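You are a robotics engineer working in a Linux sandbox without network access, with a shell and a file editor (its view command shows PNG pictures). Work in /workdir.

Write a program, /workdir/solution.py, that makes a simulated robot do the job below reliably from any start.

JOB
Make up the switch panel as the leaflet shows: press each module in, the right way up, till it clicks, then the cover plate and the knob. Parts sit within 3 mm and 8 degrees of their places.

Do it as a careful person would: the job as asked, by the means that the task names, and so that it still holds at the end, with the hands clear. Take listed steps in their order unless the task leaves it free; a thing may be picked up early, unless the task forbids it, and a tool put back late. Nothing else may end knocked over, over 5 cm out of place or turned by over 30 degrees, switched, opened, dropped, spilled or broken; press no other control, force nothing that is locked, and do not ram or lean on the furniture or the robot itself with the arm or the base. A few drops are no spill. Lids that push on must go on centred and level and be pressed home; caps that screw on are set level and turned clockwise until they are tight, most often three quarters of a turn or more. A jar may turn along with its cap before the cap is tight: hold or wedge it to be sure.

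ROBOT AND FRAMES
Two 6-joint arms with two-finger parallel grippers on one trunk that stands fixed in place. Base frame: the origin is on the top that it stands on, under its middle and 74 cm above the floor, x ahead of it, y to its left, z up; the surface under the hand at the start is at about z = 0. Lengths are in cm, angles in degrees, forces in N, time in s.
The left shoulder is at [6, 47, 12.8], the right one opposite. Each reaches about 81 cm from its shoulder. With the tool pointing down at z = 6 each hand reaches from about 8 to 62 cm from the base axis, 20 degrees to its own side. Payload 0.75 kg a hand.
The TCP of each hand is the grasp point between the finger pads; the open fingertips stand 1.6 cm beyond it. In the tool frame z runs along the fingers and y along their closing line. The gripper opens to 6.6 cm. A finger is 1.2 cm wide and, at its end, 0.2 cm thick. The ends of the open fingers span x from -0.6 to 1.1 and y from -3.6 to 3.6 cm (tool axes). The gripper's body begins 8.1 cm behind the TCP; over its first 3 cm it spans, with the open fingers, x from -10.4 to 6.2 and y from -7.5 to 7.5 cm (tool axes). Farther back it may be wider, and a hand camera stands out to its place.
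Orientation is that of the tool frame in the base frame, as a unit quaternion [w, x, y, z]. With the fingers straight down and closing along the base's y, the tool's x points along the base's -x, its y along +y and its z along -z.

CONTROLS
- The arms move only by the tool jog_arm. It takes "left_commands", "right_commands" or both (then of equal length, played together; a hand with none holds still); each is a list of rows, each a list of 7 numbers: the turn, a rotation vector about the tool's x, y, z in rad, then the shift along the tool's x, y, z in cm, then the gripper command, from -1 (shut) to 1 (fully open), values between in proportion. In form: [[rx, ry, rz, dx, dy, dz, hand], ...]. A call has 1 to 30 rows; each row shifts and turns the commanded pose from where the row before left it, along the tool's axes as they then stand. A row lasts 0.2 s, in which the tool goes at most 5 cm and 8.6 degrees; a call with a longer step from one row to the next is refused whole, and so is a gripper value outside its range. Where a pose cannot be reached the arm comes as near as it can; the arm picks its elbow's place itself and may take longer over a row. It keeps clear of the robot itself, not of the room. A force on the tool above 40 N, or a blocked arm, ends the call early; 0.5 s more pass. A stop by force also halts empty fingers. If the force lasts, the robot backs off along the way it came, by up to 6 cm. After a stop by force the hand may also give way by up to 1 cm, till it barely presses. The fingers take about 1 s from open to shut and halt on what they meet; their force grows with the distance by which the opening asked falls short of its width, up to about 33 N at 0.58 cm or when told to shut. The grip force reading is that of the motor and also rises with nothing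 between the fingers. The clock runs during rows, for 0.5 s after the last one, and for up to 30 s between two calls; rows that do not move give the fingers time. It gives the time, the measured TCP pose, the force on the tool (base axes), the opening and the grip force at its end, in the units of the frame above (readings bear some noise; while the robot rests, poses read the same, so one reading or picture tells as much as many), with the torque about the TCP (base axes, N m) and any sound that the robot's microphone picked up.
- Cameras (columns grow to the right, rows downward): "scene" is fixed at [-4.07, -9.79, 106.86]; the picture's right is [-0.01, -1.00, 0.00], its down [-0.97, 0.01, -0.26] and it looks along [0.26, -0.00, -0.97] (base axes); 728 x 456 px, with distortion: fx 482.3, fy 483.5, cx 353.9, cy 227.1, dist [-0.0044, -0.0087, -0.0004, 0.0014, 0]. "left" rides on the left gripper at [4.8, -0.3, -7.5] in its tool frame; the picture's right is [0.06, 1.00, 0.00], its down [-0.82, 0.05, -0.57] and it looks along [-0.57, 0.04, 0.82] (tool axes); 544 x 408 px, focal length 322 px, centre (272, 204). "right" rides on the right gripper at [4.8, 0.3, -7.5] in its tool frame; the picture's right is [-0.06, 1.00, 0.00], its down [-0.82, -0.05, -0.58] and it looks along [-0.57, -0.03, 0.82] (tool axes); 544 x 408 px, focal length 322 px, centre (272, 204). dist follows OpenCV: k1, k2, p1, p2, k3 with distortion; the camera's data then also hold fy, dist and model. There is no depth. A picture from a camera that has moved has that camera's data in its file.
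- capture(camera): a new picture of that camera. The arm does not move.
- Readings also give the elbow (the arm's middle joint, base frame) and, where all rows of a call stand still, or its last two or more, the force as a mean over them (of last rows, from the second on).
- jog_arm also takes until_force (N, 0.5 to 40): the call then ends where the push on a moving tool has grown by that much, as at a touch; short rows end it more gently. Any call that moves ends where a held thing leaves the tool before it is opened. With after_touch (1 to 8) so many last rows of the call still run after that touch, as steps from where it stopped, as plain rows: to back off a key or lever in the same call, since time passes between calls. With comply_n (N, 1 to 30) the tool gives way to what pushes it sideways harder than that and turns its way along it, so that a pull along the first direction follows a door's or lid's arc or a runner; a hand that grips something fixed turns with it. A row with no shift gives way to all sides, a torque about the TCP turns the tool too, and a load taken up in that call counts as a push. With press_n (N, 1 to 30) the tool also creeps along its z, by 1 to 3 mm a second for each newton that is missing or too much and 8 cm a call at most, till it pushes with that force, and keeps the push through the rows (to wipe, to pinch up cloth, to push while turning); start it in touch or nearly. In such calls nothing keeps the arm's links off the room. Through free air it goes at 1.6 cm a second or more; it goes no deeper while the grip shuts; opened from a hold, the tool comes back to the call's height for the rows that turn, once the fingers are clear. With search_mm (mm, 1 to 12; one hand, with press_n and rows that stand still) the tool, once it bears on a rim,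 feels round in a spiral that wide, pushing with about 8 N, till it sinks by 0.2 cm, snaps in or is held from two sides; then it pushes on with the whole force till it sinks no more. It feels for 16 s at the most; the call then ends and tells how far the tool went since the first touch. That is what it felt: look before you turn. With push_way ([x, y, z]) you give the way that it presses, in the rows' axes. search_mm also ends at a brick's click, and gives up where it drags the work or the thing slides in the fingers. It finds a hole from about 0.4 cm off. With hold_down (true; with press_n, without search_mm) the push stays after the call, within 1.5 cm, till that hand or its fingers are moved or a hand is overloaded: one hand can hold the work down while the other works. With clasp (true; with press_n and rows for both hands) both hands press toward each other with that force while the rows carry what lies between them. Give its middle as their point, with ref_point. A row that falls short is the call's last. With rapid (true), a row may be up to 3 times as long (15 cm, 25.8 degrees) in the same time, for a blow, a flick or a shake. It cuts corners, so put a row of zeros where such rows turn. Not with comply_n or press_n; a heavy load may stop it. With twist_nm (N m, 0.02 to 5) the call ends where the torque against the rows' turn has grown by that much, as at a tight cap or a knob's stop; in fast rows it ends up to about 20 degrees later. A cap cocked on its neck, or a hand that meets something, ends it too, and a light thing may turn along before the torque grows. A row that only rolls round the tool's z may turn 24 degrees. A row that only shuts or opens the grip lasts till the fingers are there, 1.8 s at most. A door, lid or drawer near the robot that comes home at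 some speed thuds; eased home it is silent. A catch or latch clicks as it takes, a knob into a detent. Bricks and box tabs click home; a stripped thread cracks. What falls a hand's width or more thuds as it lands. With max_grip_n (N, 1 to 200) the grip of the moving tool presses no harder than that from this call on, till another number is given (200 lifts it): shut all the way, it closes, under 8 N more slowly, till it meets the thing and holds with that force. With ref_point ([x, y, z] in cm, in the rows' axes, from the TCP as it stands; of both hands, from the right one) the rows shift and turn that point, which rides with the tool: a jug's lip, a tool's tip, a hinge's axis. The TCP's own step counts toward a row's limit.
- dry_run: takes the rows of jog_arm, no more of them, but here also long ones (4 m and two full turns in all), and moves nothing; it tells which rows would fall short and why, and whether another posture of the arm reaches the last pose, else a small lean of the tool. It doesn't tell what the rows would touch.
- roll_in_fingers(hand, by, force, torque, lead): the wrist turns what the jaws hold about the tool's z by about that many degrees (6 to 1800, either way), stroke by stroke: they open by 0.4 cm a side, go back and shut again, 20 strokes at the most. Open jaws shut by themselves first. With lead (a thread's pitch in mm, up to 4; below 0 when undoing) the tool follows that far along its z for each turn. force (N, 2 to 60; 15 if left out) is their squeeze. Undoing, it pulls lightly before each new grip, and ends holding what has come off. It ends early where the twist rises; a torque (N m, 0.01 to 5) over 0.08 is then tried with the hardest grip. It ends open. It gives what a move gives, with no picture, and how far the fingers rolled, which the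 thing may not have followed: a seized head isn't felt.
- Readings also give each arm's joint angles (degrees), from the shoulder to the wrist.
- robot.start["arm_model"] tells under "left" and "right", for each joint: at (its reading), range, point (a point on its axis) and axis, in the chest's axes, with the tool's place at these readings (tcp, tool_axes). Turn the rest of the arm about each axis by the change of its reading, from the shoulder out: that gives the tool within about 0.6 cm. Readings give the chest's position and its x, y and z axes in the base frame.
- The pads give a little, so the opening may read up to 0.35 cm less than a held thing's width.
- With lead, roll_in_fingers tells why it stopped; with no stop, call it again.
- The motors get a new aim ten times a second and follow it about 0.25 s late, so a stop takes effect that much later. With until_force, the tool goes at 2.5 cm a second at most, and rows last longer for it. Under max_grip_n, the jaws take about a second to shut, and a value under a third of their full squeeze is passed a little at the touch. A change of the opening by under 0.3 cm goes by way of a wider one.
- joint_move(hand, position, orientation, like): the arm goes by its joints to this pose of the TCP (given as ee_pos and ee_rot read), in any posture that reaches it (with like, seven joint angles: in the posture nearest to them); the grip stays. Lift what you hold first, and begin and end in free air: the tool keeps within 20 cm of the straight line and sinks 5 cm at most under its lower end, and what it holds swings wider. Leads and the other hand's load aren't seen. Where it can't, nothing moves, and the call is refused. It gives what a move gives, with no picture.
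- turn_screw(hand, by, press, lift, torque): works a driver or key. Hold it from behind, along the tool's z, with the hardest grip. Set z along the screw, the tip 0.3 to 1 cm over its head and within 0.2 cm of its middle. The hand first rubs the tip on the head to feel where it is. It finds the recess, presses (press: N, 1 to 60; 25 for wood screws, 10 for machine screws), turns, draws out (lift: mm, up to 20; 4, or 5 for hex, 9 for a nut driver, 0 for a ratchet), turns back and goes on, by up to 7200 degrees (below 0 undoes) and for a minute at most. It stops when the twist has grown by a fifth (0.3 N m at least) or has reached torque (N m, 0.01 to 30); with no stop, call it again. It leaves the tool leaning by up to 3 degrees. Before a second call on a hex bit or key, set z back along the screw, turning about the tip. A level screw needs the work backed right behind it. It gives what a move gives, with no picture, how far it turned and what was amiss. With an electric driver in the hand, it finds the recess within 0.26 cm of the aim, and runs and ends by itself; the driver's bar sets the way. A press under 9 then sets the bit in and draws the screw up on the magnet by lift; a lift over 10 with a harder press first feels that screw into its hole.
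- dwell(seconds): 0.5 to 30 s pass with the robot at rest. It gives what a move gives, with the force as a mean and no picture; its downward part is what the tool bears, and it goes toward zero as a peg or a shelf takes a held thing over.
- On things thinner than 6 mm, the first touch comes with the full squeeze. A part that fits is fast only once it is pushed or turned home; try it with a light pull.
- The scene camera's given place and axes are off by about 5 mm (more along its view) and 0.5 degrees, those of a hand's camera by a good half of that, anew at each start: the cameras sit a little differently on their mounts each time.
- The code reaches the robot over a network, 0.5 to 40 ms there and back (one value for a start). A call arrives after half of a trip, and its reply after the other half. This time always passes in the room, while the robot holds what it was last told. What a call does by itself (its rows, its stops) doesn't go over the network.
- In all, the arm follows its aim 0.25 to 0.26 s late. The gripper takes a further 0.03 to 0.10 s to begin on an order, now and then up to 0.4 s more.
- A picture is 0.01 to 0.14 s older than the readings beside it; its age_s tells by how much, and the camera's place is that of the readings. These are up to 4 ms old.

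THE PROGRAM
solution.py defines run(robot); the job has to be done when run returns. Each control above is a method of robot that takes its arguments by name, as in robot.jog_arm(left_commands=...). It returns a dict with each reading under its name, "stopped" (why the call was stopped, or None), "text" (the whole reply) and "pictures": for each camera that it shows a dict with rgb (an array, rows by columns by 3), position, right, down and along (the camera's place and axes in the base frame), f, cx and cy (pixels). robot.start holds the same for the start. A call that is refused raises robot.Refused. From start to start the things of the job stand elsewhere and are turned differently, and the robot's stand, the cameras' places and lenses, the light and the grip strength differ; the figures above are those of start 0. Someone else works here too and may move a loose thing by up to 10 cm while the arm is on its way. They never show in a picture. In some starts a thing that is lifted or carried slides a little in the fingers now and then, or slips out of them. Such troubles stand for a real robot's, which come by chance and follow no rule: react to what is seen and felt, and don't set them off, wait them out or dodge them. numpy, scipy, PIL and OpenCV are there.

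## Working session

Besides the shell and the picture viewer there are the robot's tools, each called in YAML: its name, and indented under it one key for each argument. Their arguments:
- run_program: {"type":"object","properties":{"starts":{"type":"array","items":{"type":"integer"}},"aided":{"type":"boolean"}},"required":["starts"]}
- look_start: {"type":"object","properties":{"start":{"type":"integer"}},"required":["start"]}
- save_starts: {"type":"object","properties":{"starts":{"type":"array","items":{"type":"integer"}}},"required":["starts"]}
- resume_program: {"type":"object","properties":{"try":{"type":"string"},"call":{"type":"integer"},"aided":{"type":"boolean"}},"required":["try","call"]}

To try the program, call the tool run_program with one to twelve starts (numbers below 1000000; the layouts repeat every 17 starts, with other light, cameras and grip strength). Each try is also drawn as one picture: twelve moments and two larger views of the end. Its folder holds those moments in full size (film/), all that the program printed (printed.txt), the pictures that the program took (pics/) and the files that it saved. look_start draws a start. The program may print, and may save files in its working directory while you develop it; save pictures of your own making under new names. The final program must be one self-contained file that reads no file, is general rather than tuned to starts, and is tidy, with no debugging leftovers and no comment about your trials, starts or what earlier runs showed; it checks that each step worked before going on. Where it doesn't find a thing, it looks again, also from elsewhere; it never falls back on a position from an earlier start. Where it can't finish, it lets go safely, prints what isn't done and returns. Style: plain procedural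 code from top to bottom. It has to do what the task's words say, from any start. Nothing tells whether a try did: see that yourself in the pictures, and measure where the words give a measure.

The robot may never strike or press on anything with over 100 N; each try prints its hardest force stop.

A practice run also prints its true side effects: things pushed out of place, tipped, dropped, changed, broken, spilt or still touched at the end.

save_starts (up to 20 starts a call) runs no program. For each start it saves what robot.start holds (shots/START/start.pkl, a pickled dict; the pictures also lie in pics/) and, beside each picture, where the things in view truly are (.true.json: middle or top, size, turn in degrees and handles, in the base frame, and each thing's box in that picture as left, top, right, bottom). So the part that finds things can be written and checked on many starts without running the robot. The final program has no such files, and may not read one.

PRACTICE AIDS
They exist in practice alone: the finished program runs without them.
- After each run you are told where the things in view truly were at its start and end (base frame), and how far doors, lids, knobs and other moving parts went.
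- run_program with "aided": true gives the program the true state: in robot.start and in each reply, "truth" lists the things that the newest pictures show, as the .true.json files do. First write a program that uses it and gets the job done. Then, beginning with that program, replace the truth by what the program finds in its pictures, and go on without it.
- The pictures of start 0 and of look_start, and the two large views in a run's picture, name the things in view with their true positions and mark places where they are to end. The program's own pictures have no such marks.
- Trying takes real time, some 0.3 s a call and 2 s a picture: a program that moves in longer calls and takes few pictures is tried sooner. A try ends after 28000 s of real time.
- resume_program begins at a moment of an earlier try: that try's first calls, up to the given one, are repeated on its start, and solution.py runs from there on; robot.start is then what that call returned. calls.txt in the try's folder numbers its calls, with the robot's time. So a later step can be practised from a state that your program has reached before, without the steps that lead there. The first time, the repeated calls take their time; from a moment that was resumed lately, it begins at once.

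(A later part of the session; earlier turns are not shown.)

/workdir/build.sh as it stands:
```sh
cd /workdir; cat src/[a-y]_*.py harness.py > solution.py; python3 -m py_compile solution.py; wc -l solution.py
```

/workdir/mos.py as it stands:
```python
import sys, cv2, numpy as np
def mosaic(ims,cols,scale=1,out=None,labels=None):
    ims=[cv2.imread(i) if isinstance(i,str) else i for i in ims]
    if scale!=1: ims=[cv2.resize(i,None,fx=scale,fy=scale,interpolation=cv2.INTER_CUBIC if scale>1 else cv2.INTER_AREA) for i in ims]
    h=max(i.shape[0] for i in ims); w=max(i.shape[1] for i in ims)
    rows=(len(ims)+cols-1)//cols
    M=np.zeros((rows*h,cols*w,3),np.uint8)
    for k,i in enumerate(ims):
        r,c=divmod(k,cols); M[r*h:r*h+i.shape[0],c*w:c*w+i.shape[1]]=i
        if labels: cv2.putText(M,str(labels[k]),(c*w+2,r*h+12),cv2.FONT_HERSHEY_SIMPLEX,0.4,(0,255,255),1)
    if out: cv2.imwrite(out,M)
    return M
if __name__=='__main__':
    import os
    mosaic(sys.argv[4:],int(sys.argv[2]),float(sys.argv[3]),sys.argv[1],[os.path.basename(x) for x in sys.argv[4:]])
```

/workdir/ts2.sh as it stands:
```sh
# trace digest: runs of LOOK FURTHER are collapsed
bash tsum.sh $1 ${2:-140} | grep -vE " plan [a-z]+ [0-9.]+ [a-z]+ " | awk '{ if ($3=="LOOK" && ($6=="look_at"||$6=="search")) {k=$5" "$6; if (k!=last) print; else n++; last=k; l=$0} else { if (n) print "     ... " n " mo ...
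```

run_program:
  starts: [321,323,324,325,326,327,328,329,330,331,332,333]
  aided: false

```text
start 321: the program ran to its end; ended at 1114 s after 854 calls; force stops 0; side effects: none; picture: runs/040_start321/film.png
truly, at the start (base frame, cm): plain rocker module middle [12.2, 21.7, 1.7], turned -60.0 degrees; plain rocker module middle [9.8, -20.3, 1.7], turned -20.0 degrees; plain rocker module middle [27.7, 43.3, 1.7], turned 76.0 degrees; plain rocker module middle [28.3, 35.8, 1.7], turned -106.0 degrees; red-lit rocker module middle [23.7, -10.5, 1.8], turned -38.0 degrees; blank module middle [23.8, 29.6, 1.5], turned -66.0 degrees; fan regulator module middle [40.5, 23.3, 2.1], turned -27.0 degrees; black charger module middle [31.6, 31.0, 1.5], turned -89.0 degrees; amber lamp module middle [20.7, -19.9, 1.7], turned 159.0 degrees; red-lit rocker module middle [24.8, 24.1, 1.8], turned 59.0 degrees; socket module middle [32.9, 23.6, 1.5], turned -128.0 degrees; red-lit rocker module middle [18.6, -38.4, 1.8], turned 119.0 degrees; socket module middle [47.1, 32.9, 1.5], turned 130.0 degrees; grey regulator knob middle [9.6, 35.8, 0.8], turned 5.0 degrees; white cover plate middle [35.8, -27.6, 2.0], turned -87.0 degrees; beech plate rest middle [35.8, -27.6, 0.8], turned -87.0 degrees
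truly, at the end (base frame, cm): plain rocker module middle [31.2, 12.9, 4.8], turned -90.0 degrees; plain rocker module middle [31.2, 6.1, 4.7], turned -90.0 degrees; plain rocker module middle [31.2, 8.4, 4.7], turned -90.0 degrees; plain rocker module middle [31.2, 10.6, 4.7], turned -90.0 degrees; red-lit rocker module middle [23.9, 8.4, 4.8], turned -90.0 degrees; blank module middle [31.2, 1.6, 4.5], turned -90.0 degrees; fan regulator module middle [31.1, -1.7, 5.1], turned -89.0 degrees; black charger module middle [23.9, 12.9, 4.5], turned -90.0 degrees; amber lamp module middle [23.9, 10.6, 4.7], turned -90.0 degrees; red-lit rocker module middle [31.2, 3.9, 4.8], turned -90.0 degrees; socket module middle [23.9, 5.0, 4.5], turned -90.0 degrees; red-lit rocker module middle [23.9, 1.6, 4.8], turned -90.0 degrees; socket module middle [23.9, -1.8, 4.5], turned -90.0 degrees; grey regulator knob middle [31.1, -1.7, 6.9], turned -84.0 degrees; white cover plate middle [27.5, 5.0, 5.6], turned -90.0 degrees; beech plate rest middle [35.8, -27.5, 0.8], turned -87.0 degrees

start 323: the program ran to its end; ended at 1225 s after 736 calls; force stops 0; side effects: none; picture: runs/040_start323/film.png
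truly, at the start (base frame, cm): plain rocker module middle [12.8, 6.0, 1.7], turned -96.0 degrees; plain rocker module middle [5.5, -19.1, 1.7], turned -83.0 degrees; plain rocker module middle [24.2, 26.2, 1.7], turned -166.0 degrees; plain rocker module middle [30.8, 24.4, 1.7], turned 125.0 degrees; red-lit rocker module middle [15.8, -27.8, 1.8], turned -141.0 degrees; blank module middle [0.8, 13.6, 1.5], turned 61.0 degrees; fan regulator module middle [41.1, 9.9, 2.1], turned 144.0 degrees; black charger module middle [37.9, 19.7, 1.5], turned -89.0 degrees; amber lamp module middle [9.8, -35.3, 1.7], turned -10.0 degrees; red-lit rocker module middle [21.4, 14.8, 1.8], turned 73.0 degrees; socket module middle [30.5, 13.8, 1.5], turned -171.0 degrees; red-lit rocker module middle [25.0, -41.9, 1.8], turned -85.0 degrees; socket module middle [37.9, 27.9, 1.5], turned 76.0 degrees; grey regulator knob middle [7.8, 22.0, 0.8], turned -98.0 degrees; white cover plate middle [36.8, -27.3, 2.0], turned -92.0 degrees; beech plate rest middle [36.8, -27.3, 0.8], turned -92.0 degrees
truly, at the end (base frame, cm): plain rocker module middle [31.2, 2.9, 4.7], turned -90.0 degrees; plain rocker module middle [31.2, -1.6, 4.7], turned -90.0 degrees; plain rocker module middle [31.2, 0.6, 4.7], turned -90.0 degrees; plain rocker module middle [31.2, -3.9, 4.8], turned -90.0 degrees; red-lit rocker module middle [31.2, -6.1, 4.8], turned -90.0 degrees; blank module middle [31.2, -8.4, 4.5], turned 90.0 degrees; fan regulator module middle [31.1, -11.8, 5.1], turned -91.0 degrees; black charger module middle [23.9, 2.9, 4.5], turned -90.0 degrees; amber lamp module middle [23.9, 0.6, 4.7], turned -90.0 degrees; red-lit rocker module middle [23.9, -8.4, 4.8], turned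 -90.0 degrees; socket module middle [23.9, -11.7, 4.5], turned -90.0 degrees; red-lit rocker module middle [23.9, -1.6, 4.8], turned -90.0 degrees; socket module middle [23.8, -5.0, 4.5], turned -90.0 degrees; grey regulator knob middle [31.1, -11.8, 6.9], turned 54.0 degrees; white cover plate middle [27.5, -5.0, 5.6], turned -90.0 degrees; beech plate rest middle [36.8, -27.3, 0.8], turned -92.0 degrees

start 324: the program ran to its end; ended at 1181 s after 878 calls; force stops 0; side effects: none; picture: runs/040_start324/film.png
truly, at the start (base frame, cm): plain rocker module middle [23.6, 8.8, 1.7], turned -90.0 degrees; plain rocker module middle [16.1, -32.9, 1.7], turned -180.0 degrees; plain rocker module middle [36.9, 31.0, 1.7], turned -165.0 degrees; plain rocker module middle [43.6, 20.3, 1.7], turned -51.0 degrees; red-lit rocker module middle [9.7, -20.4, 1.8], turned 165.0 degrees; blank module middle [23.3, 22.6, 1.5], turned 127.0 degrees; fan regulator module middle [45.0, 1.0, 2.1], turned 88.0 degrees; black charger module middle [33.4, 23.2, 1.5], turned -29.0 degrees; amber lamp module middle [10.5, -32.6, 1.7], turned 9.0 degrees; red-lit rocker module middle [10.1, 9.3, 1.8], turned -94.0 degrees; socket module middle [30.3, 12.9, 1.5], turned -73.0 degrees; red-lit rocker module middle [38.8, -50.3, 1.8], turned 134.0 degrees; socket module middle [44.1, 13.0, 1.5], turned 119.0 degrees; grey regulator knob middle [20.6, 34.3, 0.8], turned 5.0 degrees; white cover plate middle [38.7, -27.8, 2.0], turned -83.0 degrees; leaflet middle [60.5, -3.1, 13.3], turned -86.0 degrees
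truly, at the end (base frame, cm): plain rocker module middle [31.2, 2.9, 4.7], turned -90.0 degrees; plain rocker module middle [31.2, -3.9, 4.8], turned -90.0 degrees; plain rocker module middle [31.2, 0.6, 4.7], turned -90.0 degrees; plain rocker module middle [31.2, -1.6, 4.7], turned -90.0 degrees; red-lit rocker module middle [31.2, -6.1, 4.8], turned -90.0 degrees; blank module middle [31.2, -8.4, 4.5], turned 90.0 degrees; fan regulator module middle [31.1, -11.8, 5.1], turned -90.0 degrees; black charger module middle [23.9, 2.9, 4.5], turned -90.0 degrees; amber lamp module middle [23.9, 0.6, 4.7], turned -90.0 degrees; red-lit rocker module middle [23.9, -8.4, 4.8], turned -90.0 degrees; socket module middle [23.9, -5.0, 4.5], turned -90.0 degrees; red-lit rocker module middle [23.9, -1.6, 4.8], turned -90.0 degrees; socket module middle [23.9, -11.7, 4.5], turned -90.0 degrees; grey regulator knob middle [31.1, -11.8, 6.9], turned 57.0 degrees; white cover plate middle [27.5, -5.0, 5.6], turned 90.0 degrees; beech plate rest middle [38.7, -27.8, 0.8], turned -83.0 degrees

start 325: the program ran to its end; ended at 938 s after 555 calls; force stops 0; side effects: none; picture: runs/040_start325/film.png
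truly, at the start (base frame, cm): plain rocker module middle [29.6, 11.6, 1.7], turned 100.0 degrees; plain rocker module middle [18.3, -29.1, 1.7], turned -2.0 degrees; plain rocker module middle [43.1, 30.2, 1.7], turned -61.0 degrees; plain rocker module middle [47.2, 22.4, 1.7], turned 64.0 degrees; red-lit rocker module middle [15.5, -18.9, 1.8], turned 93.0 degrees; blank module middle [28.8, 29.1, 1.5], turned 110.0 degrees; fan regulator module middle [39.3, 19.7, 2.1], turned -145.0 degrees; black charger module middle [20.7, 21.0, 1.5], turned -106.0 degrees; amber lamp module middle [7.0, -31.3, 1.7], turned -104.0 degrees; red-lit rocker module middle [8.9, 12.7, 1.8], turned -169.0 degrees; socket module middle [38.8, 11.6, 1.5], turned -101.0 degrees; socket module middle [56.6, 22.8, 1.5], turned 129.0 degrees; grey regulator knob middle [29.1, 21.2, 0.8], turned 100.0 degrees; white cover plate middle [36.2, -33.1, 2.0], turned -100.0 degrees; leaflet middle [59.1, -12.4, 13.3], turned -96.0 degrees; beech plate rest middle [36.2, -33.1, 0.8], turned -100.0 degrees
truly, at the end (base frame, cm): plain rocker module middle [31.2, -3.9, 4.8], turned -90.0 degrees; plain rocker module middle [31.2, -1.6, 4.7], turned -90.0 degrees; plain rocker module middle [31.2, 2.9, 4.7], turned -90.0 degrees; plain rocker module middle [31.2, 0.6, 4.7], turned -90.0 degrees; red-lit rocker module middle [31.2, -6.1, 4.8], turned -90.0 degrees; blank module middle [31.2, -8.4, 4.5], turned 90.0 degrees; fan regulator module middle [31.1, -11.8, 5.1], turned -90.0 degrees; black charger module middle [23.9, 2.9, 4.5], turned -90.0 degrees; amber lamp module middle [23.9, 0.6, 4.7], turned -90.0 degrees; red-lit rocker module middle [23.9, -1.6, 4.8], turned -90.0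 degrees; socket module middle [23.8, -5.0, 4.5], turned -90.0 degrees; red-lit rocker module middle [23.9, -8.4, 4.8], turned -90.0 degrees; socket module middle [23.9, -11.7, 4.5], turned -90.0 degrees; grey regulator knob middle [31.1, -11.8, 6.9], turned 102.0 degrees; white cover plate middle [27.5, -5.0, 5.6], turned -90.0 degrees; beech plate rest middle [36.2, -33.1, 0.8], turned -100.0 degrees

start 326: the program ran to its end; ended at 907 s after 548 calls; force stops 0; side effects: none; picture: runs/040_start326/film.png
truly, at the start (base frame, cm): plain rocker module middle [11.7, 18.4, 1.7], turned 100.0 degrees; plain rocker module middle [14.6, -16.4, 1.7], turned 141.0 degrees; plain rocker module middle [32.0, 43.6, 1.7], turned -99.0 degrees; plain rocker module middle [40.0, 30.2, 1.7], turned -90.0 degrees; red-lit rocker module middle [12.6, -4.6, 1.8], turned 33.0 degrees; blank module middle [24.0, 37.0, 1.5], turned 117.0 degrees; fan regulator module middle [43.7, 22.0, 2.1], turned -87.0 degrees; black charger module middle [29.9, 30.4, 1.5], turned -96.0 degrees; amber lamp module middle [16.5, -24.9, 1.7], turned -40.0 degrees; red-lit rocker module middle [17.2, 25.0, 1.8], turned -159.0 degrees; socket module middle [36.5, 23.1, 1.5], turned -87.0 degrees; red-lit rocker module middle [15.5, -31.8, 1.8], turned 44.0 degrees; socket module middle [41.1, 39.6, 1.5], turned -136.0 degrees; grey regulator knob middle [17.6, 32.3, 0.8], turned -48.0 degrees; white cover plate middle [35.1, -25.9, 2.0], turned -100.0 degrees; beech plate rest middle [35.1, -25.9, 0.8], turned -100.0 degrees
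truly, at the end (base frame, cm): plain rocker module middle [31.2, 8.4, 4.8], turned -90.0 degrees; plain rocker module middle [31.2, 6.1, 4.8], turned -90.0 degrees; plain rocker module middle [31.2, 12.9, 4.7], turned -90.0 degrees; plain rocker module middle [31.2, 10.6, 4.7], turned -90.0 degrees; red-lit rocker module middle [23.9, 8.4, 4.8], turned -90.0 degrees; blank module middle [31.2, 1.6, 4.5], turned 90.0 degrees; fan regulator module middle [31.1, -1.7, 5.1], turned -90.0 degrees; black charger module middle [23.8, 12.9, 4.5], turned -90.0 degrees; amber lamp module middle [23.9, 10.6, 4.8], turned -90.0 degrees; red-lit rocker module middle [31.2, 3.9, 4.8], turned -90.0 degrees; socket module middle [23.8, 5.0, 4.5], turned -90.0 degrees; red-lit rocker module middle [23.9, 1.6, 4.8], turned -90.0 degrees; socket module middle [23.9, -1.7, 4.5], turned -90.0 degrees; grey regulator knob middle [31.1, -1.7, 6.9], turned 12.0 degrees; white cover plate middle [27.5, 5.0, 5.6], turned -90.0 degrees; beech plate rest middle [35.1, -25.9, 0.8], turned -100.0 degrees

start 327: the program ran to its end; ended at 1030 s after 600 calls; force stops 0; side effects: none; picture: runs/040_start327/film.png
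truly, at the start (base frame, cm): plain rocker module middle [17.4, 8.0, 1.7], turned 1.0 degrees; plain rocker module middle [24.3, -25.3, 1.7], turned 111.0 degrees; plain rocker module middle [32.6, 24.7, 1.7], turned 92.0 degrees; plain rocker module middle [39.5, 16.2, 1.7], turned 83.0 degrees; red-lit rocker module middle [11.7, -20.6, 1.8], turned -166.0 degrees; blank module middle [22.9, 32.2, 1.5], turned 18.0 degrees; fan regulator module middle [42.6, 5.9, 2.1], turned 106.0 degrees; black charger module middle [21.9, 21.0, 1.5], turned -97.0 degrees; amber lamp module middle [19.0, -40.7, 1.7], turned -141.0 degrees; red-lit rocker module middle [6.7, 10.8, 1.8], turned 65.0 degrees; socket module middle [31.2, 13.7, 1.5], turned -96.0 degrees; red-lit rocker module middle [28.5, -49.8, 1.8], turned 25.0 degrees; socket module middle [42.0, 26.1, 1.5], turned 158.0 degrees; grey regulator knob middle [29.7, 29.2, 0.8], turned 107.0 degrees; white cover plate middle [37.6, -33.4, 2.0], turned -88.0 degrees; leaflet middle [60.3, -7.1, 13.3], turned -95.0 degrees
truly, at the end (base frame, cm): plain rocker module middle [31.2, -3.9, 4.8], turned -90.0 degrees; plain rocker module middle [31.2, -1.6, 4.8], turned -90.0 degrees; plain rocker module middle [31.2, 0.6, 4.8], turned -90.0 degrees; plain rocker module middle [31.2, 2.9, 4.7], turned -90.0 degrees; red-lit rocker module middle [31.2, -6.1, 4.8], turned -90.0 degrees; blank module middle [31.2, -8.4, 4.5], turned -90.0 degrees; fan regulator module middle [31.1, -11.8, 5.1], turned -90.0 degrees; black charger module middle [23.9, 2.9, 4.5], turned -90.0 degrees; amber lamp module middle [23.9, 0.6, 4.7], turned -90.0 degrees; red-lit rocker module middle [23.9, -8.4, 4.8], turned -90.0 degrees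; socket module middle [23.8, -5.0, 4.5], turned -90.0 degrees; red-lit rocker module middle [23.9, -1.6, 4.8], turned -90.0 degrees; socket module middle [23.8, -11.7, 4.5], turned -90.0 degrees; grey regulator knob middle [31.1, -11.8, 6.9], turned 111.0 degrees; white cover plate middle [27.5, -5.0, 5.6], turned 90.0 degrees; beech plate rest middle [37.6, -33.4, 0.8], turned -88.0 degrees

start 328: the program ran to its end; ended at 963 s after 562 calls; force stops 0; side effects: none; picture: runs/040_start328/film.png
truly, at the start (base frame, cm): plain rocker module middle [12.4, 3.9, 1.7], turned 66.0 degrees; plain rocker module middle [25.5, -31.3, 1.7], turned 93.0 degrees; plain rocker module middle [33.3, 20.4, 1.7], turned 3.0 degrees; plain rocker module middle [42.8, 5.5, 1.7], turned -173.0 degrees; red-lit rocker module middle [16.8, -28.0, 1.8], turned -19.0 degrees; blank module middle [23.4, 8.8, 1.5], turned -160.0 degrees; fan regulator module middle [40.6, -1.7, 2.1], turned 29.0 degrees; black charger module middle [34.7, 11.5, 1.5], turned -144.0 degrees; amber lamp module middle [24.5, -41.7, 1.7], turned 156.0 degrees; red-lit rocker module middle [11.6, -3.1, 1.8], turned 173.0 degrees; socket module middle [30.6, 2.6, 1.5], turned -95.0 degrees; red-lit rocker module middle [27.0, -53.7, 1.8], turned 65.0 degrees; socket module middle [43.7, 15.8, 1.5], turned -107.0 degrees; grey regulator knob middle [11.0, 18.4, 0.8], turned -133.0 degrees; white cover plate middle [39.5, -37.1, 2.0], turned -89.0 degrees; leaflet middle [60.4, -13.9, 13.3], turned -87.0 degrees
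truly, at the end (base frame, cm): plain rocker module middle [31.2, -9.4, 4.7], turned -90.0 degrees; plain rocker module middle [31.2, -7.1, 4.7], turned -90.0 degrees; plain rocker module middle [31.2, -11.6, 4.8], turned -90.0 degrees; plain rocker module middle [31.2, -13.9, 4.8], turned -90.0 degrees; red-lit rocker module middle [23.9, -18.4, 4.8], turned -90.0 degrees; blank module middle [31.2, -18.4, 4.5], turned -90.0 degrees; fan regulator module middle [31.2, -21.7, 5.1], turned -90.0 degrees; black charger module middle [23.9, -7.1, 4.5], turned -90.0 degrees; amber lamp module middle [23.9, -9.4, 4.7], turned -90.0 degrees; red-lit rocker module middle [23.9, -11.6, 4.8], turned -90.0 degrees; socket module middle [23.9, -15.0, 4.5], turned -90.0 degrees; red-lit rocker module middle [31.2, -16.1, 4.8], turned -90.0 degrees; socket module middle [23.9, -21.7, 4.5], turned -90.0 degrees; grey regulator knob middle [31.2, -21.7, 6.9], turned 140.0 degrees; white cover plate middle [27.5, -15.0, 5.6], turned 90.0 degrees; beech plate rest middle [39.5, -37.1, 0.8], turned -89.0 degrees

start 329: the program ran to its end; ended at 1260 s after 902 calls; force stops 0; side effects: none; picture: runs/040_start329/film.png
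truly, at the start (base frame, cm): plain rocker module middle [12.0, -7.4, 1.7], turned 130.0 degrees; plain rocker module middle [11.6, -26.0, 1.7], turned -158.0 degrees; plain rocker module middle [28.7, 13.7, 1.7], turned 91.0 degrees; plain rocker module middle [41.4, 7.6, 1.7], turned 160.0 degrees; red-lit rocker module middle [17.2, -29.5, 1.8], turned -28.0 degrees; blank module middle [16.1, 7.8, 1.5], turned -148.0 degrees; fan regulator module middle [41.6, -5.0, 2.1], turned 156.0 degrees; black charger module middle [23.8, 8.5, 1.5], turned 58.0 degrees; amber lamp module middle [18.9, -36.3, 1.7], turned -25.0 degrees; red-lit rocker module middle [13.9, 1.5, 1.8], turned -115.0 degrees; socket module middle [31.6, 5.1, 1.5], turned -93.0 degrees; red-lit rocker module middle [19.4, -57.0, 1.8], turned 48.0 degrees; socket module middle [53.3, 7.5, 1.5], turned 71.0 degrees; grey regulator knob middle [26.6, 26.7, 0.8], turned 115.0 degrees; white cover plate middle [35.5, -46.7, 2.0], turned -88.0 degrees; leaflet middle [56.5, -19.0, 13.3], turned -89.0 degrees
truly, at the end (base frame, cm): plain rocker module middle [31.2, -9.4, 4.7], turned -90.0 degrees; plain rocker module middle [31.2, -7.1, 4.7], turned -90.0 degrees; plain rocker module middle [31.2, -11.6, 4.7], turned -90.0 degrees; plain rocker module middle [31.2, -13.9, 4.7], turned -90.0 degrees; red-lit rocker module middle [23.9, -11.6, 4.8], turned -90.0 degrees; blank module middle [31.2, -18.4, 4.5], turned -90.0 degrees; fan regulator module middle [31.2, -21.7, 5.1], turned -90.0 degrees; black charger module middle [23.9, -7.1, 4.5], turned -90.0 degrees; amber lamp module middle [23.9, -9.4, 4.7], turned -90.0 degrees; red-lit rocker module middle [31.2, -16.1, 4.8], turned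 -90.0 degrees; socket module middle [23.9, -15.0, 4.5], turned -90.0 degrees; red-lit rocker module middle [23.9, -18.4, 4.8], turned -90.0 degrees; socket module middle [23.9, -21.7, 4.5], turned -89.0 degrees; grey regulator knob middle [31.2, -21.7, 6.9], turned -6.0 degrees; white cover plate middle [27.5, -15.0, 5.6], turned 90.0 degrees; beech plate rest middle [35.5, -46.7, 0.8], turned -88.0 degrees

start 330: the program ran to its end; ended at 1270 s after 805 calls; force stops 0; side effects: none; picture: runs/040_start330/film.png
truly, at the start (base frame, cm): plain rocker module middle [12.9, 0.8, 1.7], turned 22.0 degrees; plain rocker module middle [4.6, -27.6, 1.7], turned -43.0 degrees; plain rocker module middle [28.6, 25.1, 1.7], turned 47.0 degrees; plain rocker module middle [48.0, 16.9, 1.7], turned -79.0 degrees; red-lit rocker module middle [14.8, -28.0, 1.8], turned -41.0 degrees; blank module middle [28.9, 14.2, 1.5], turned -127.0 degrees; fan regulator module middle [38.4, 5.9, 2.1], turned 176.0 degrees; black charger module middle [35.4, 18.4, 1.5], turned 69.0 degrees; amber lamp module middle [21.3, -33.3, 1.7], turned 157.0 degrees; red-lit rocker module middle [18.3, 14.2, 1.8], turned -171.0 degrees; socket module middle [30.5, 8.0, 1.5], turned -94.0 degrees; red-lit rocker module middle [22.1, -52.3, 1.8], turned -85.0 degrees; socket module middle [37.7, 25.5, 1.5], turned 98.0 degrees; grey regulator knob middle [20.8, 24.8, 0.8], turned 110.0 degrees; white cover plate middle [34.8, -36.8, 2.0], turned -96.0 degrees; leaflet middle [58.2, -14.8, 13.3], turned -92.0 degrees
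truly, at the end (base frame, cm): plain rocker module middle [31.2, -2.1, 4.7], turned -90.0 degrees; plain rocker module middle [31.2, -8.9, 4.7], turned -90.0 degrees; plain rocker module middle [31.2, -6.6, 4.7], turned -90.0 degrees; plain rocker module middle [31.2, -4.4, 4.7], turned -90.0 degrees; red-lit rocker module middle [31.2, -11.1, 4.8], turned -90.0 degrees; blank module middle [31.2, -13.4, 4.5], turned -90.0 degrees; fan regulator module middle [31.1, -16.8, 5.1], turned -90.0 degrees; black charger module middle [23.9, -2.1, 4.5], turned -90.0 degrees; amber lamp module middle [23.9, -4.4, 4.7], turned 90.0 degrees; red-lit rocker module middle [23.9, -6.6, 4.8], turned -90.0 degrees; socket module middle [23.9, -10.0, 4.5], turned -90.0 degrees; red-lit rocker module middle [23.9, -13.4, 4.8], turned -90.0 degrees; socket module middle [23.9, -16.7, 4.5], turned -90.0 degrees; grey regulator knob middle [31.1, -16.8, 6.9], turned 166.0 degrees; white cover plate middle [27.5, -10.0, 5.6], turned 90.0 degrees; beech plate rest middle [34.8, -36.8, 0.8], turned -96.0 degrees

start 331: the program ran to its end; ended at 1057 s after 1024 calls; force stops 0; side effects: none; picture: runs/040_start331/film.png
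truly, at the start (base frame, cm): plain rocker module middle [22.0, 8.0, 1.7], turned 176.0 degrees; plain rocker module middle [7.0, -34.8, 1.7], turned -11.0 degrees; plain rocker module middle [15.0, 24.2, 1.7], turned -119.0 degrees; plain rocker module middle [36.6, 17.5, 1.7], turned 84.0 degrees; red-lit rocker module middle [2.5, -20.8, 1.8], turned 90.0 degrees; blank module middle [22.8, 19.4, 1.5], turned -87.0 degrees; fan regulator module middle [39.0, 9.0, 2.1], turned -63.0 degrees; black charger module middle [29.3, 11.6, 1.5], turned 172.0 degrees; amber lamp module middle [12.8, -29.4, 1.7], turned -116.0 degrees; red-lit rocker module middle [3.3, 11.4, 1.8], turned 65.0 degrees; socket module middle [37.7, -1.3, 1.5], turned -174.0 degrees; red-lit rocker module middle [-4.0, -37.4, 1.8], turned -179.0 degrees; socket module middle [35.3, 24.9, 1.5], turned 171.0 degrees; grey regulator knob middle [8.8, 17.4, 0.8], turned -133.0 degrees; white cover plate middle [29.2, -35.7, 2.0], turned -87.0 degrees; beech plate rest middle [29.2, -35.7, 0.8], turned -87.0 degrees
truly, at the end (base frame, cm): plain rocker module middle [26.2, -4.4, 4.8], turned -90.0 degrees; plain rocker module middle [26.2, -8.9, 4.7], turned -90.0 degrees; plain rocker module middle [26.2, -2.1, 4.8], turned -90.0 degrees; plain rocker module middle [26.2, -6.6, 4.8], turned -90.0 degrees; red-lit rocker module middle [18.9, -6.6, 4.8], turned -90.0 degrees; blank module middle [26.2, -13.4, 4.5], turned -90.0 degrees; fan regulator module middle [26.1, -16.8, 5.1], turned -90.0 degrees; black charger module middle [18.9, -2.1, 4.5], turned -90.0 degrees; amber lamp module middle [18.9, -4.4, 4.7], turned -90.0 degrees; red-lit rocker module middle [26.2, -11.1, 4.8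], turned -90.0 degrees; socket module middle [18.9, -10.0, 4.5], turned -90.0 degrees; red-lit rocker module middle [18.9, -13.4, 4.8], turned -90.0 degrees; socket module middle [18.9, -16.7, 4.5], turned -89.0 degrees; grey regulator knob middle [26.1, -16.8, 6.9], turned 134.0 degrees; white cover plate middle [22.5, -10.0, 5.6], turned 90.0 degrees; beech plate rest middle [29.2, -35.7, 0.8], turned -87.0 degrees

start 332: the program ran to its end; ended at 1089 s after 718 calls; force stops 0; side effects: none; picture: runs/040_start332/film.png
truly, at the start (base frame, cm): plain rocker module middle [11.9, 5.3, 1.7], turned 150.0 degrees; plain rocker module middle [8.1, -20.3, 1.7], turned 7.0 degrees; plain rocker module middle [27.8, 30.3, 1.7], turned -168.0 degrees; plain rocker module middle [53.8, 15.8, 1.7], turned -137.0 degrees; red-lit rocker module middle [6.5, -11.3, 1.8], turned -86.0 degrees; blank module middle [17.9, 21.0, 1.5], turned -177.0 degrees; fan regulator module middle [37.4, 16.6, 2.1], turned 80.0 degrees; black charger module middle [25.0, 21.4, 1.5], turned -109.0 degrees; amber lamp module middle [23.3, -36.8, 1.7], turned -75.0 degrees; red-lit rocker module middle [13.4, 13.0, 1.8], turned 70.0 degrees; socket module middle [26.0, 12.4, 1.5], turned -103.0 degrees; red-lit rocker module middle [10.0, -33.4, 1.8], turned -6.0 degrees; socket module middle [38.5, 30.5, 1.5], turned 94.0 degrees; grey regulator knob middle [30.6, 37.3, 0.8], turned -80.0 degrees; white cover plate middle [37.7, -33.6, 2.0], turned -88.0 degrees; beech plate rest middle [37.7, -33.6, 0.8], turned -88.0 degrees
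truly, at the end (base frame, cm): plain rocker module middle [31.2, -1.6, 4.7], turned -90.0 degrees; plain rocker module middle [31.2, 0.6, 4.8], turned -90.0 degrees; plain rocker module middle [31.2, 2.9, 4.7], turned -90.0 degrees; plain rocker module middle [31.1, -3.9, 4.9], turned -90.0 degrees; red-lit rocker module middle [31.2, -6.1, 4.8], turned -90.0 degrees; blank module middle [31.1, -8.4, 4.6], turned 90.0 degrees; fan regulator module middle [31.1, -11.7, 5.1], turned -89.0 degrees; black charger module middle [23.9, 2.9, 4.5], turned -90.0 degrees; amber lamp module middle [23.9, 0.6, 4.7], turned -90.0 degrees; red-lit rocker module middle [23.9, -1.7, 4.8], turned -90.0 degrees; socket module middle [23.8, -5.0, 4.5], turned -90.0 degrees; red-lit rocker module middle [23.9, -8.4, 4.8], turned -90.0 degrees; socket module middle [23.8, -11.7, 4.5], turned -90.0 degrees; grey regulator knob middle [31.1, -11.7, 6.9], turned -76.0 degrees; white cover plate middle [27.5, -5.0, 5.6], turned 90.0 degrees; beech plate rest middle [37.7, -33.6, 0.8], turned -88.0 degrees

start 333: the program ran to its end; ended at 971 s after 584 calls; force stops 0; side effects: none; picture: runs/040_start333/film.png
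truly, at the start (base frame, cm): plain rocker module middle [11.8, 0.2, 1.7], turned -75.0 degrees; plain rocker module middle [15.7, -21.3, 1.7], turned 136.0 degrees; plain rocker module middle [26.3, 35.4, 1.7], turned -143.0 degrees; plain rocker module middle [29.4, 25.9, 1.7], turned -105.0 degrees; red-lit rocker module middle [23.2, -19.9, 1.8], turned -41.0 degrees; blank module middle [4.8, 15.8, 1.5], turned -135.0 degrees; fan regulator module middle [41.5, 6.6, 2.1], turned -94.0 degrees; black charger module middle [35.6, 22.2, 1.5], turned -156.0 degrees; amber lamp module middle [11.5, -28.1, 1.7], turned -88.0 degrees; red-lit rocker module middle [13.0, 18.3, 1.8], turned -133.0 degrees; socket module middle [29.5, 13.1, 1.5], turned -91.0 degrees; red-lit rocker module middle [6.7, -35.2, 1.8], turned -111.0 degrees; socket module middle [42.3, 27.1, 1.5], turned 129.0 degrees; grey regulator knob middle [11.1, 25.0, 0.8], turned -112.0 degrees; white cover plate middle [34.4, -36.5, 2.0], turned -85.0 degrees; beech plate rest middle [34.4, -36.5, 0.8], turned -85.0 degrees
truly, at the end (base frame, cm): plain rocker module middle [31.2, -1.6, 4.8], turned -90.0 degrees; plain rocker module middle [31.2, 0.6, 4.8], turned -90.0 degrees; plain rocker module middle [31.2, 2.9, 4.7], turned -90.0 degrees; plain rocker module middle [31.2, -3.9, 4.8], turned -90.0 degrees; red-lit rocker module middle [31.2, -6.1, 4.8], turned -90.0 degrees; blank module middle [31.2, -8.4, 4.6], turned -90.0 degrees; fan regulator module middle [31.1, -11.8, 5.1], turned -90.0 degrees; black charger module middle [23.9, 2.9, 4.5], turned -90.0 degrees; amber lamp module middle [23.9, 0.6, 4.7], turned -90.0 degrees; red-lit rocker module middle [23.8, -1.7, 4.8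], turned -90.0 degrees; socket module middle [23.9, -5.0, 4.5], turned -90.0 degrees; red-lit rocker module middle [23.9, -8.4, 4.9], turned -90.0 degrees; socket module middle [23.9, -11.7, 4.5], turned -90.0 degrees; grey regulator knob middle [31.1, -11.8, 6.9], turned -53.0 degrees; white cover plate middle [27.5, -5.0, 5.6], turned 90.0 degrees; beech plate rest middle [34.4, -36.5, 0.8], turned -85.0 degrees
```

```bash
cd /workdir; for d in runs/040_*; do echo $d $(wc -c < $d/printed.txt) $(grep -c "snap" $d/calls.txt) $(grep -c "pop" $d/calls.txt) $(grep -c "thud" $d/calls.txt); done; ls runs/040_start332 runs/040_start332/film; head -5 runs/040_start332/calls.txt | cut -c1-400; cat runs/040_start332/printed.txt | head
```

```text
runs/040_start321 0 0 0 0
runs/040_start323 0 0 0 0
runs/040_start324 0 0 0 0
runs/040_start325 0 0 0 0
runs/040_start326 0 0 0 0
runs/040_start327 0 0 0 0
runs/040_start328 0 0 0 0
runs/040_start329 0 0 0 0
runs/040_start330 0 0 0 0
runs/040_start331 0 0 0 0
runs/040_start332 0 0 0 0
runs/040_start333 0 0 0 0
runs/040_start332:
calls.txt
film
film.png
pics
printed.txt
solution.py

runs/040_start332/film:
00_0s.png
01_34s.png
02_85s.png
03_131s.png
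04_187s.png
05_261s.png
06_364s.png
07_501s.png
08_685s.png
09_801s.png
10_946s.png
11_1089s.png
1 0.7 s joint_move
2 1.5 s joint_move
3 1.5 s capture
4 4.1 s jog_arm
5 6.2 s jog_arm
```

View /workdir/runs/040_start332/film.png

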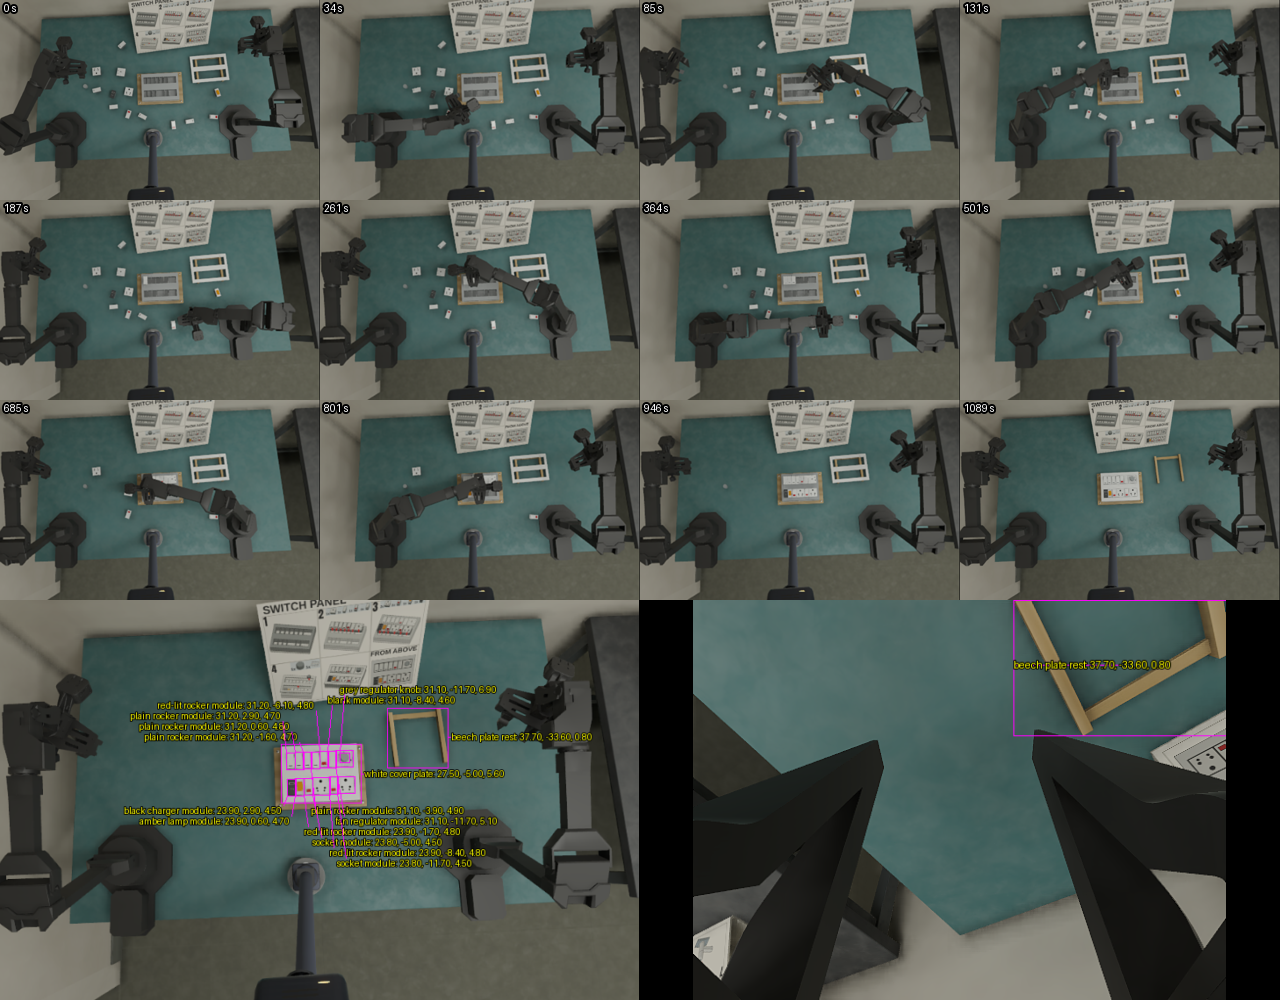

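```bash
cd /workdir; cp solution.py tidy_040.py; ls runs/040_start332/pics | wc -l; ls runs/040_start332/pics | tail -12; for d in runs/039_* runs/038_*; do echo $d $(grep -c -i "'pop'\| pop" $d/trace.txt); done | tr '\n' ' '; grep -h -m3 -i "snap" runs/039_start310/trace.txt | cut -c1-200
```

```text
340
735_left.json
735_left.png
745_left.json
745_left.png
754_left.json
754_left.png
756_left.json
756_left.png
761_right.json
761_right.png
769_right.json
769_right.png
runs/039_start310 0 runs/039_start311 0 runs/039_start312 0 runs/039_start313 0 runs/039_start314 1 runs/039_start315 0 runs/039_start316 0 runs/039_start317 0 runs/039_start318 0 runs/039_start319 0 runs/039_start320 0 runs/039_start322 0 runs/038_start202 0 runs/038_start228 0 runs/038_start300 0 runs/038_start301 0 runs/038_start302 0 runs/038_start303 0 runs/038_start304 0 runs/038_start305 0 runs/038_start306 1 runs/038_start307 0 runs/038_start308 0 runs/038_start309 0   66  146.3 extra jog_arm {'heard': 'snap'}
  99  200.2 extra jog_arm {'heard': 'snap'}
 132  255.2 extra jog_arm {'heard': 'snap'}
```

```bash
cd /workdir; python3 - <<'E'
import cv2,glob,numpy as np
from mos import mosaic
ims=[]
for d in sorted(glob.glob('runs/040_*')):
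    fs=sorted(glob.glob(d+'/pics/*.png'),key=lambda f:int(f.split('/')[-1].split('_')[0]))
    im=cv2.imread(fs[-1]); im=cv2.resize(im,(544,408)); cv2.putText(im,d[-3:],(5,25),0,0.8,(0,0,255),2); ims.append(im)
cv2.imwrite('v/a.png',cv2.resize(np.vstack([np.hstack(ims[i:i+4]) for i in (0,4,8)]),None,fx=0.85,fy=0.85,interpolation=cv2.INTER_AREA))
E
```

```text
(no output)
```

View /workdir/v/a.png

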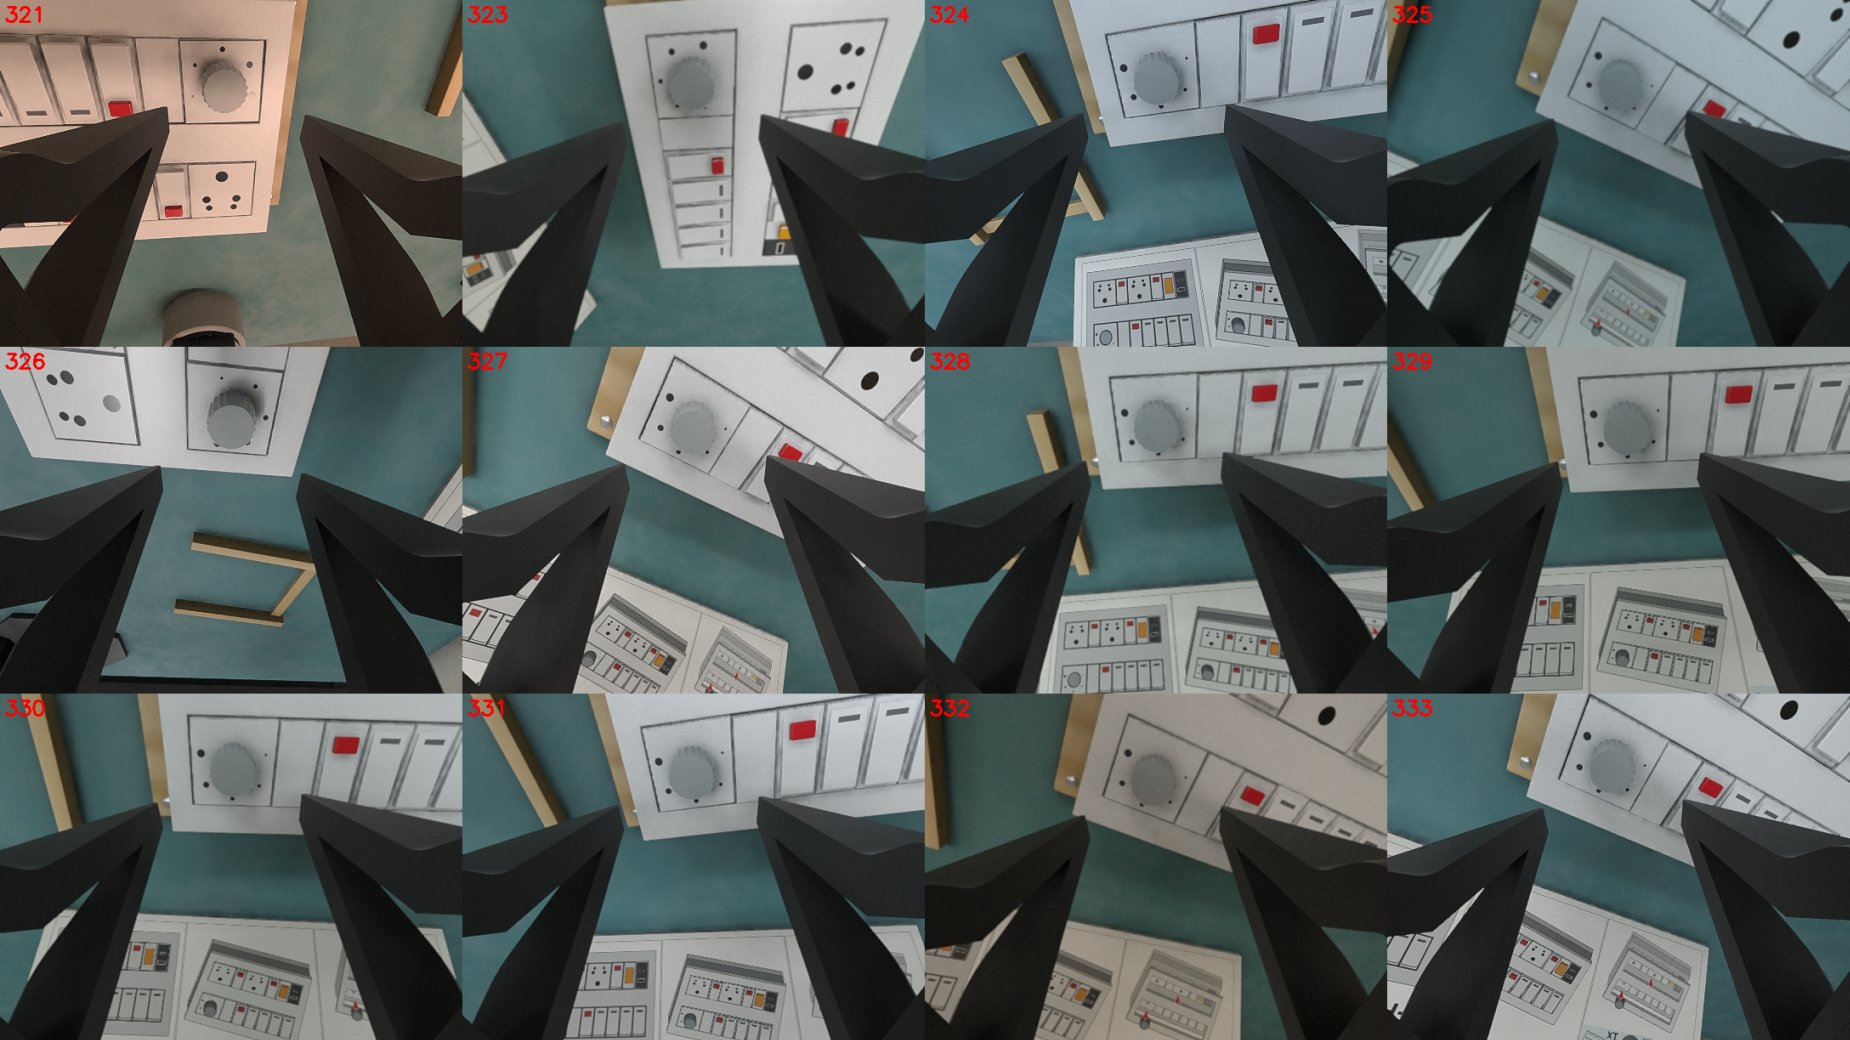

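```bash
cd /workdir; bash build.sh; wc -l solution.py; cat ts3.sh
```

```text
2168 solution.py
2168 solution.py
for d in $(ls runs | grep "^$1_"); do echo "== $d"; bash ts2.sh $d 130 | grep -vE "STEP|frame|errors|cover 0|parts \[|track [a-z]+ 0\.[6]|lies 0.[56]" | awk '{ if ($3=="LOOK" && $6=="unseen") {n++} else { if (n) print "   ... " n " unseen looks"; n=0; print} }' | head -${2:-30}; done
```

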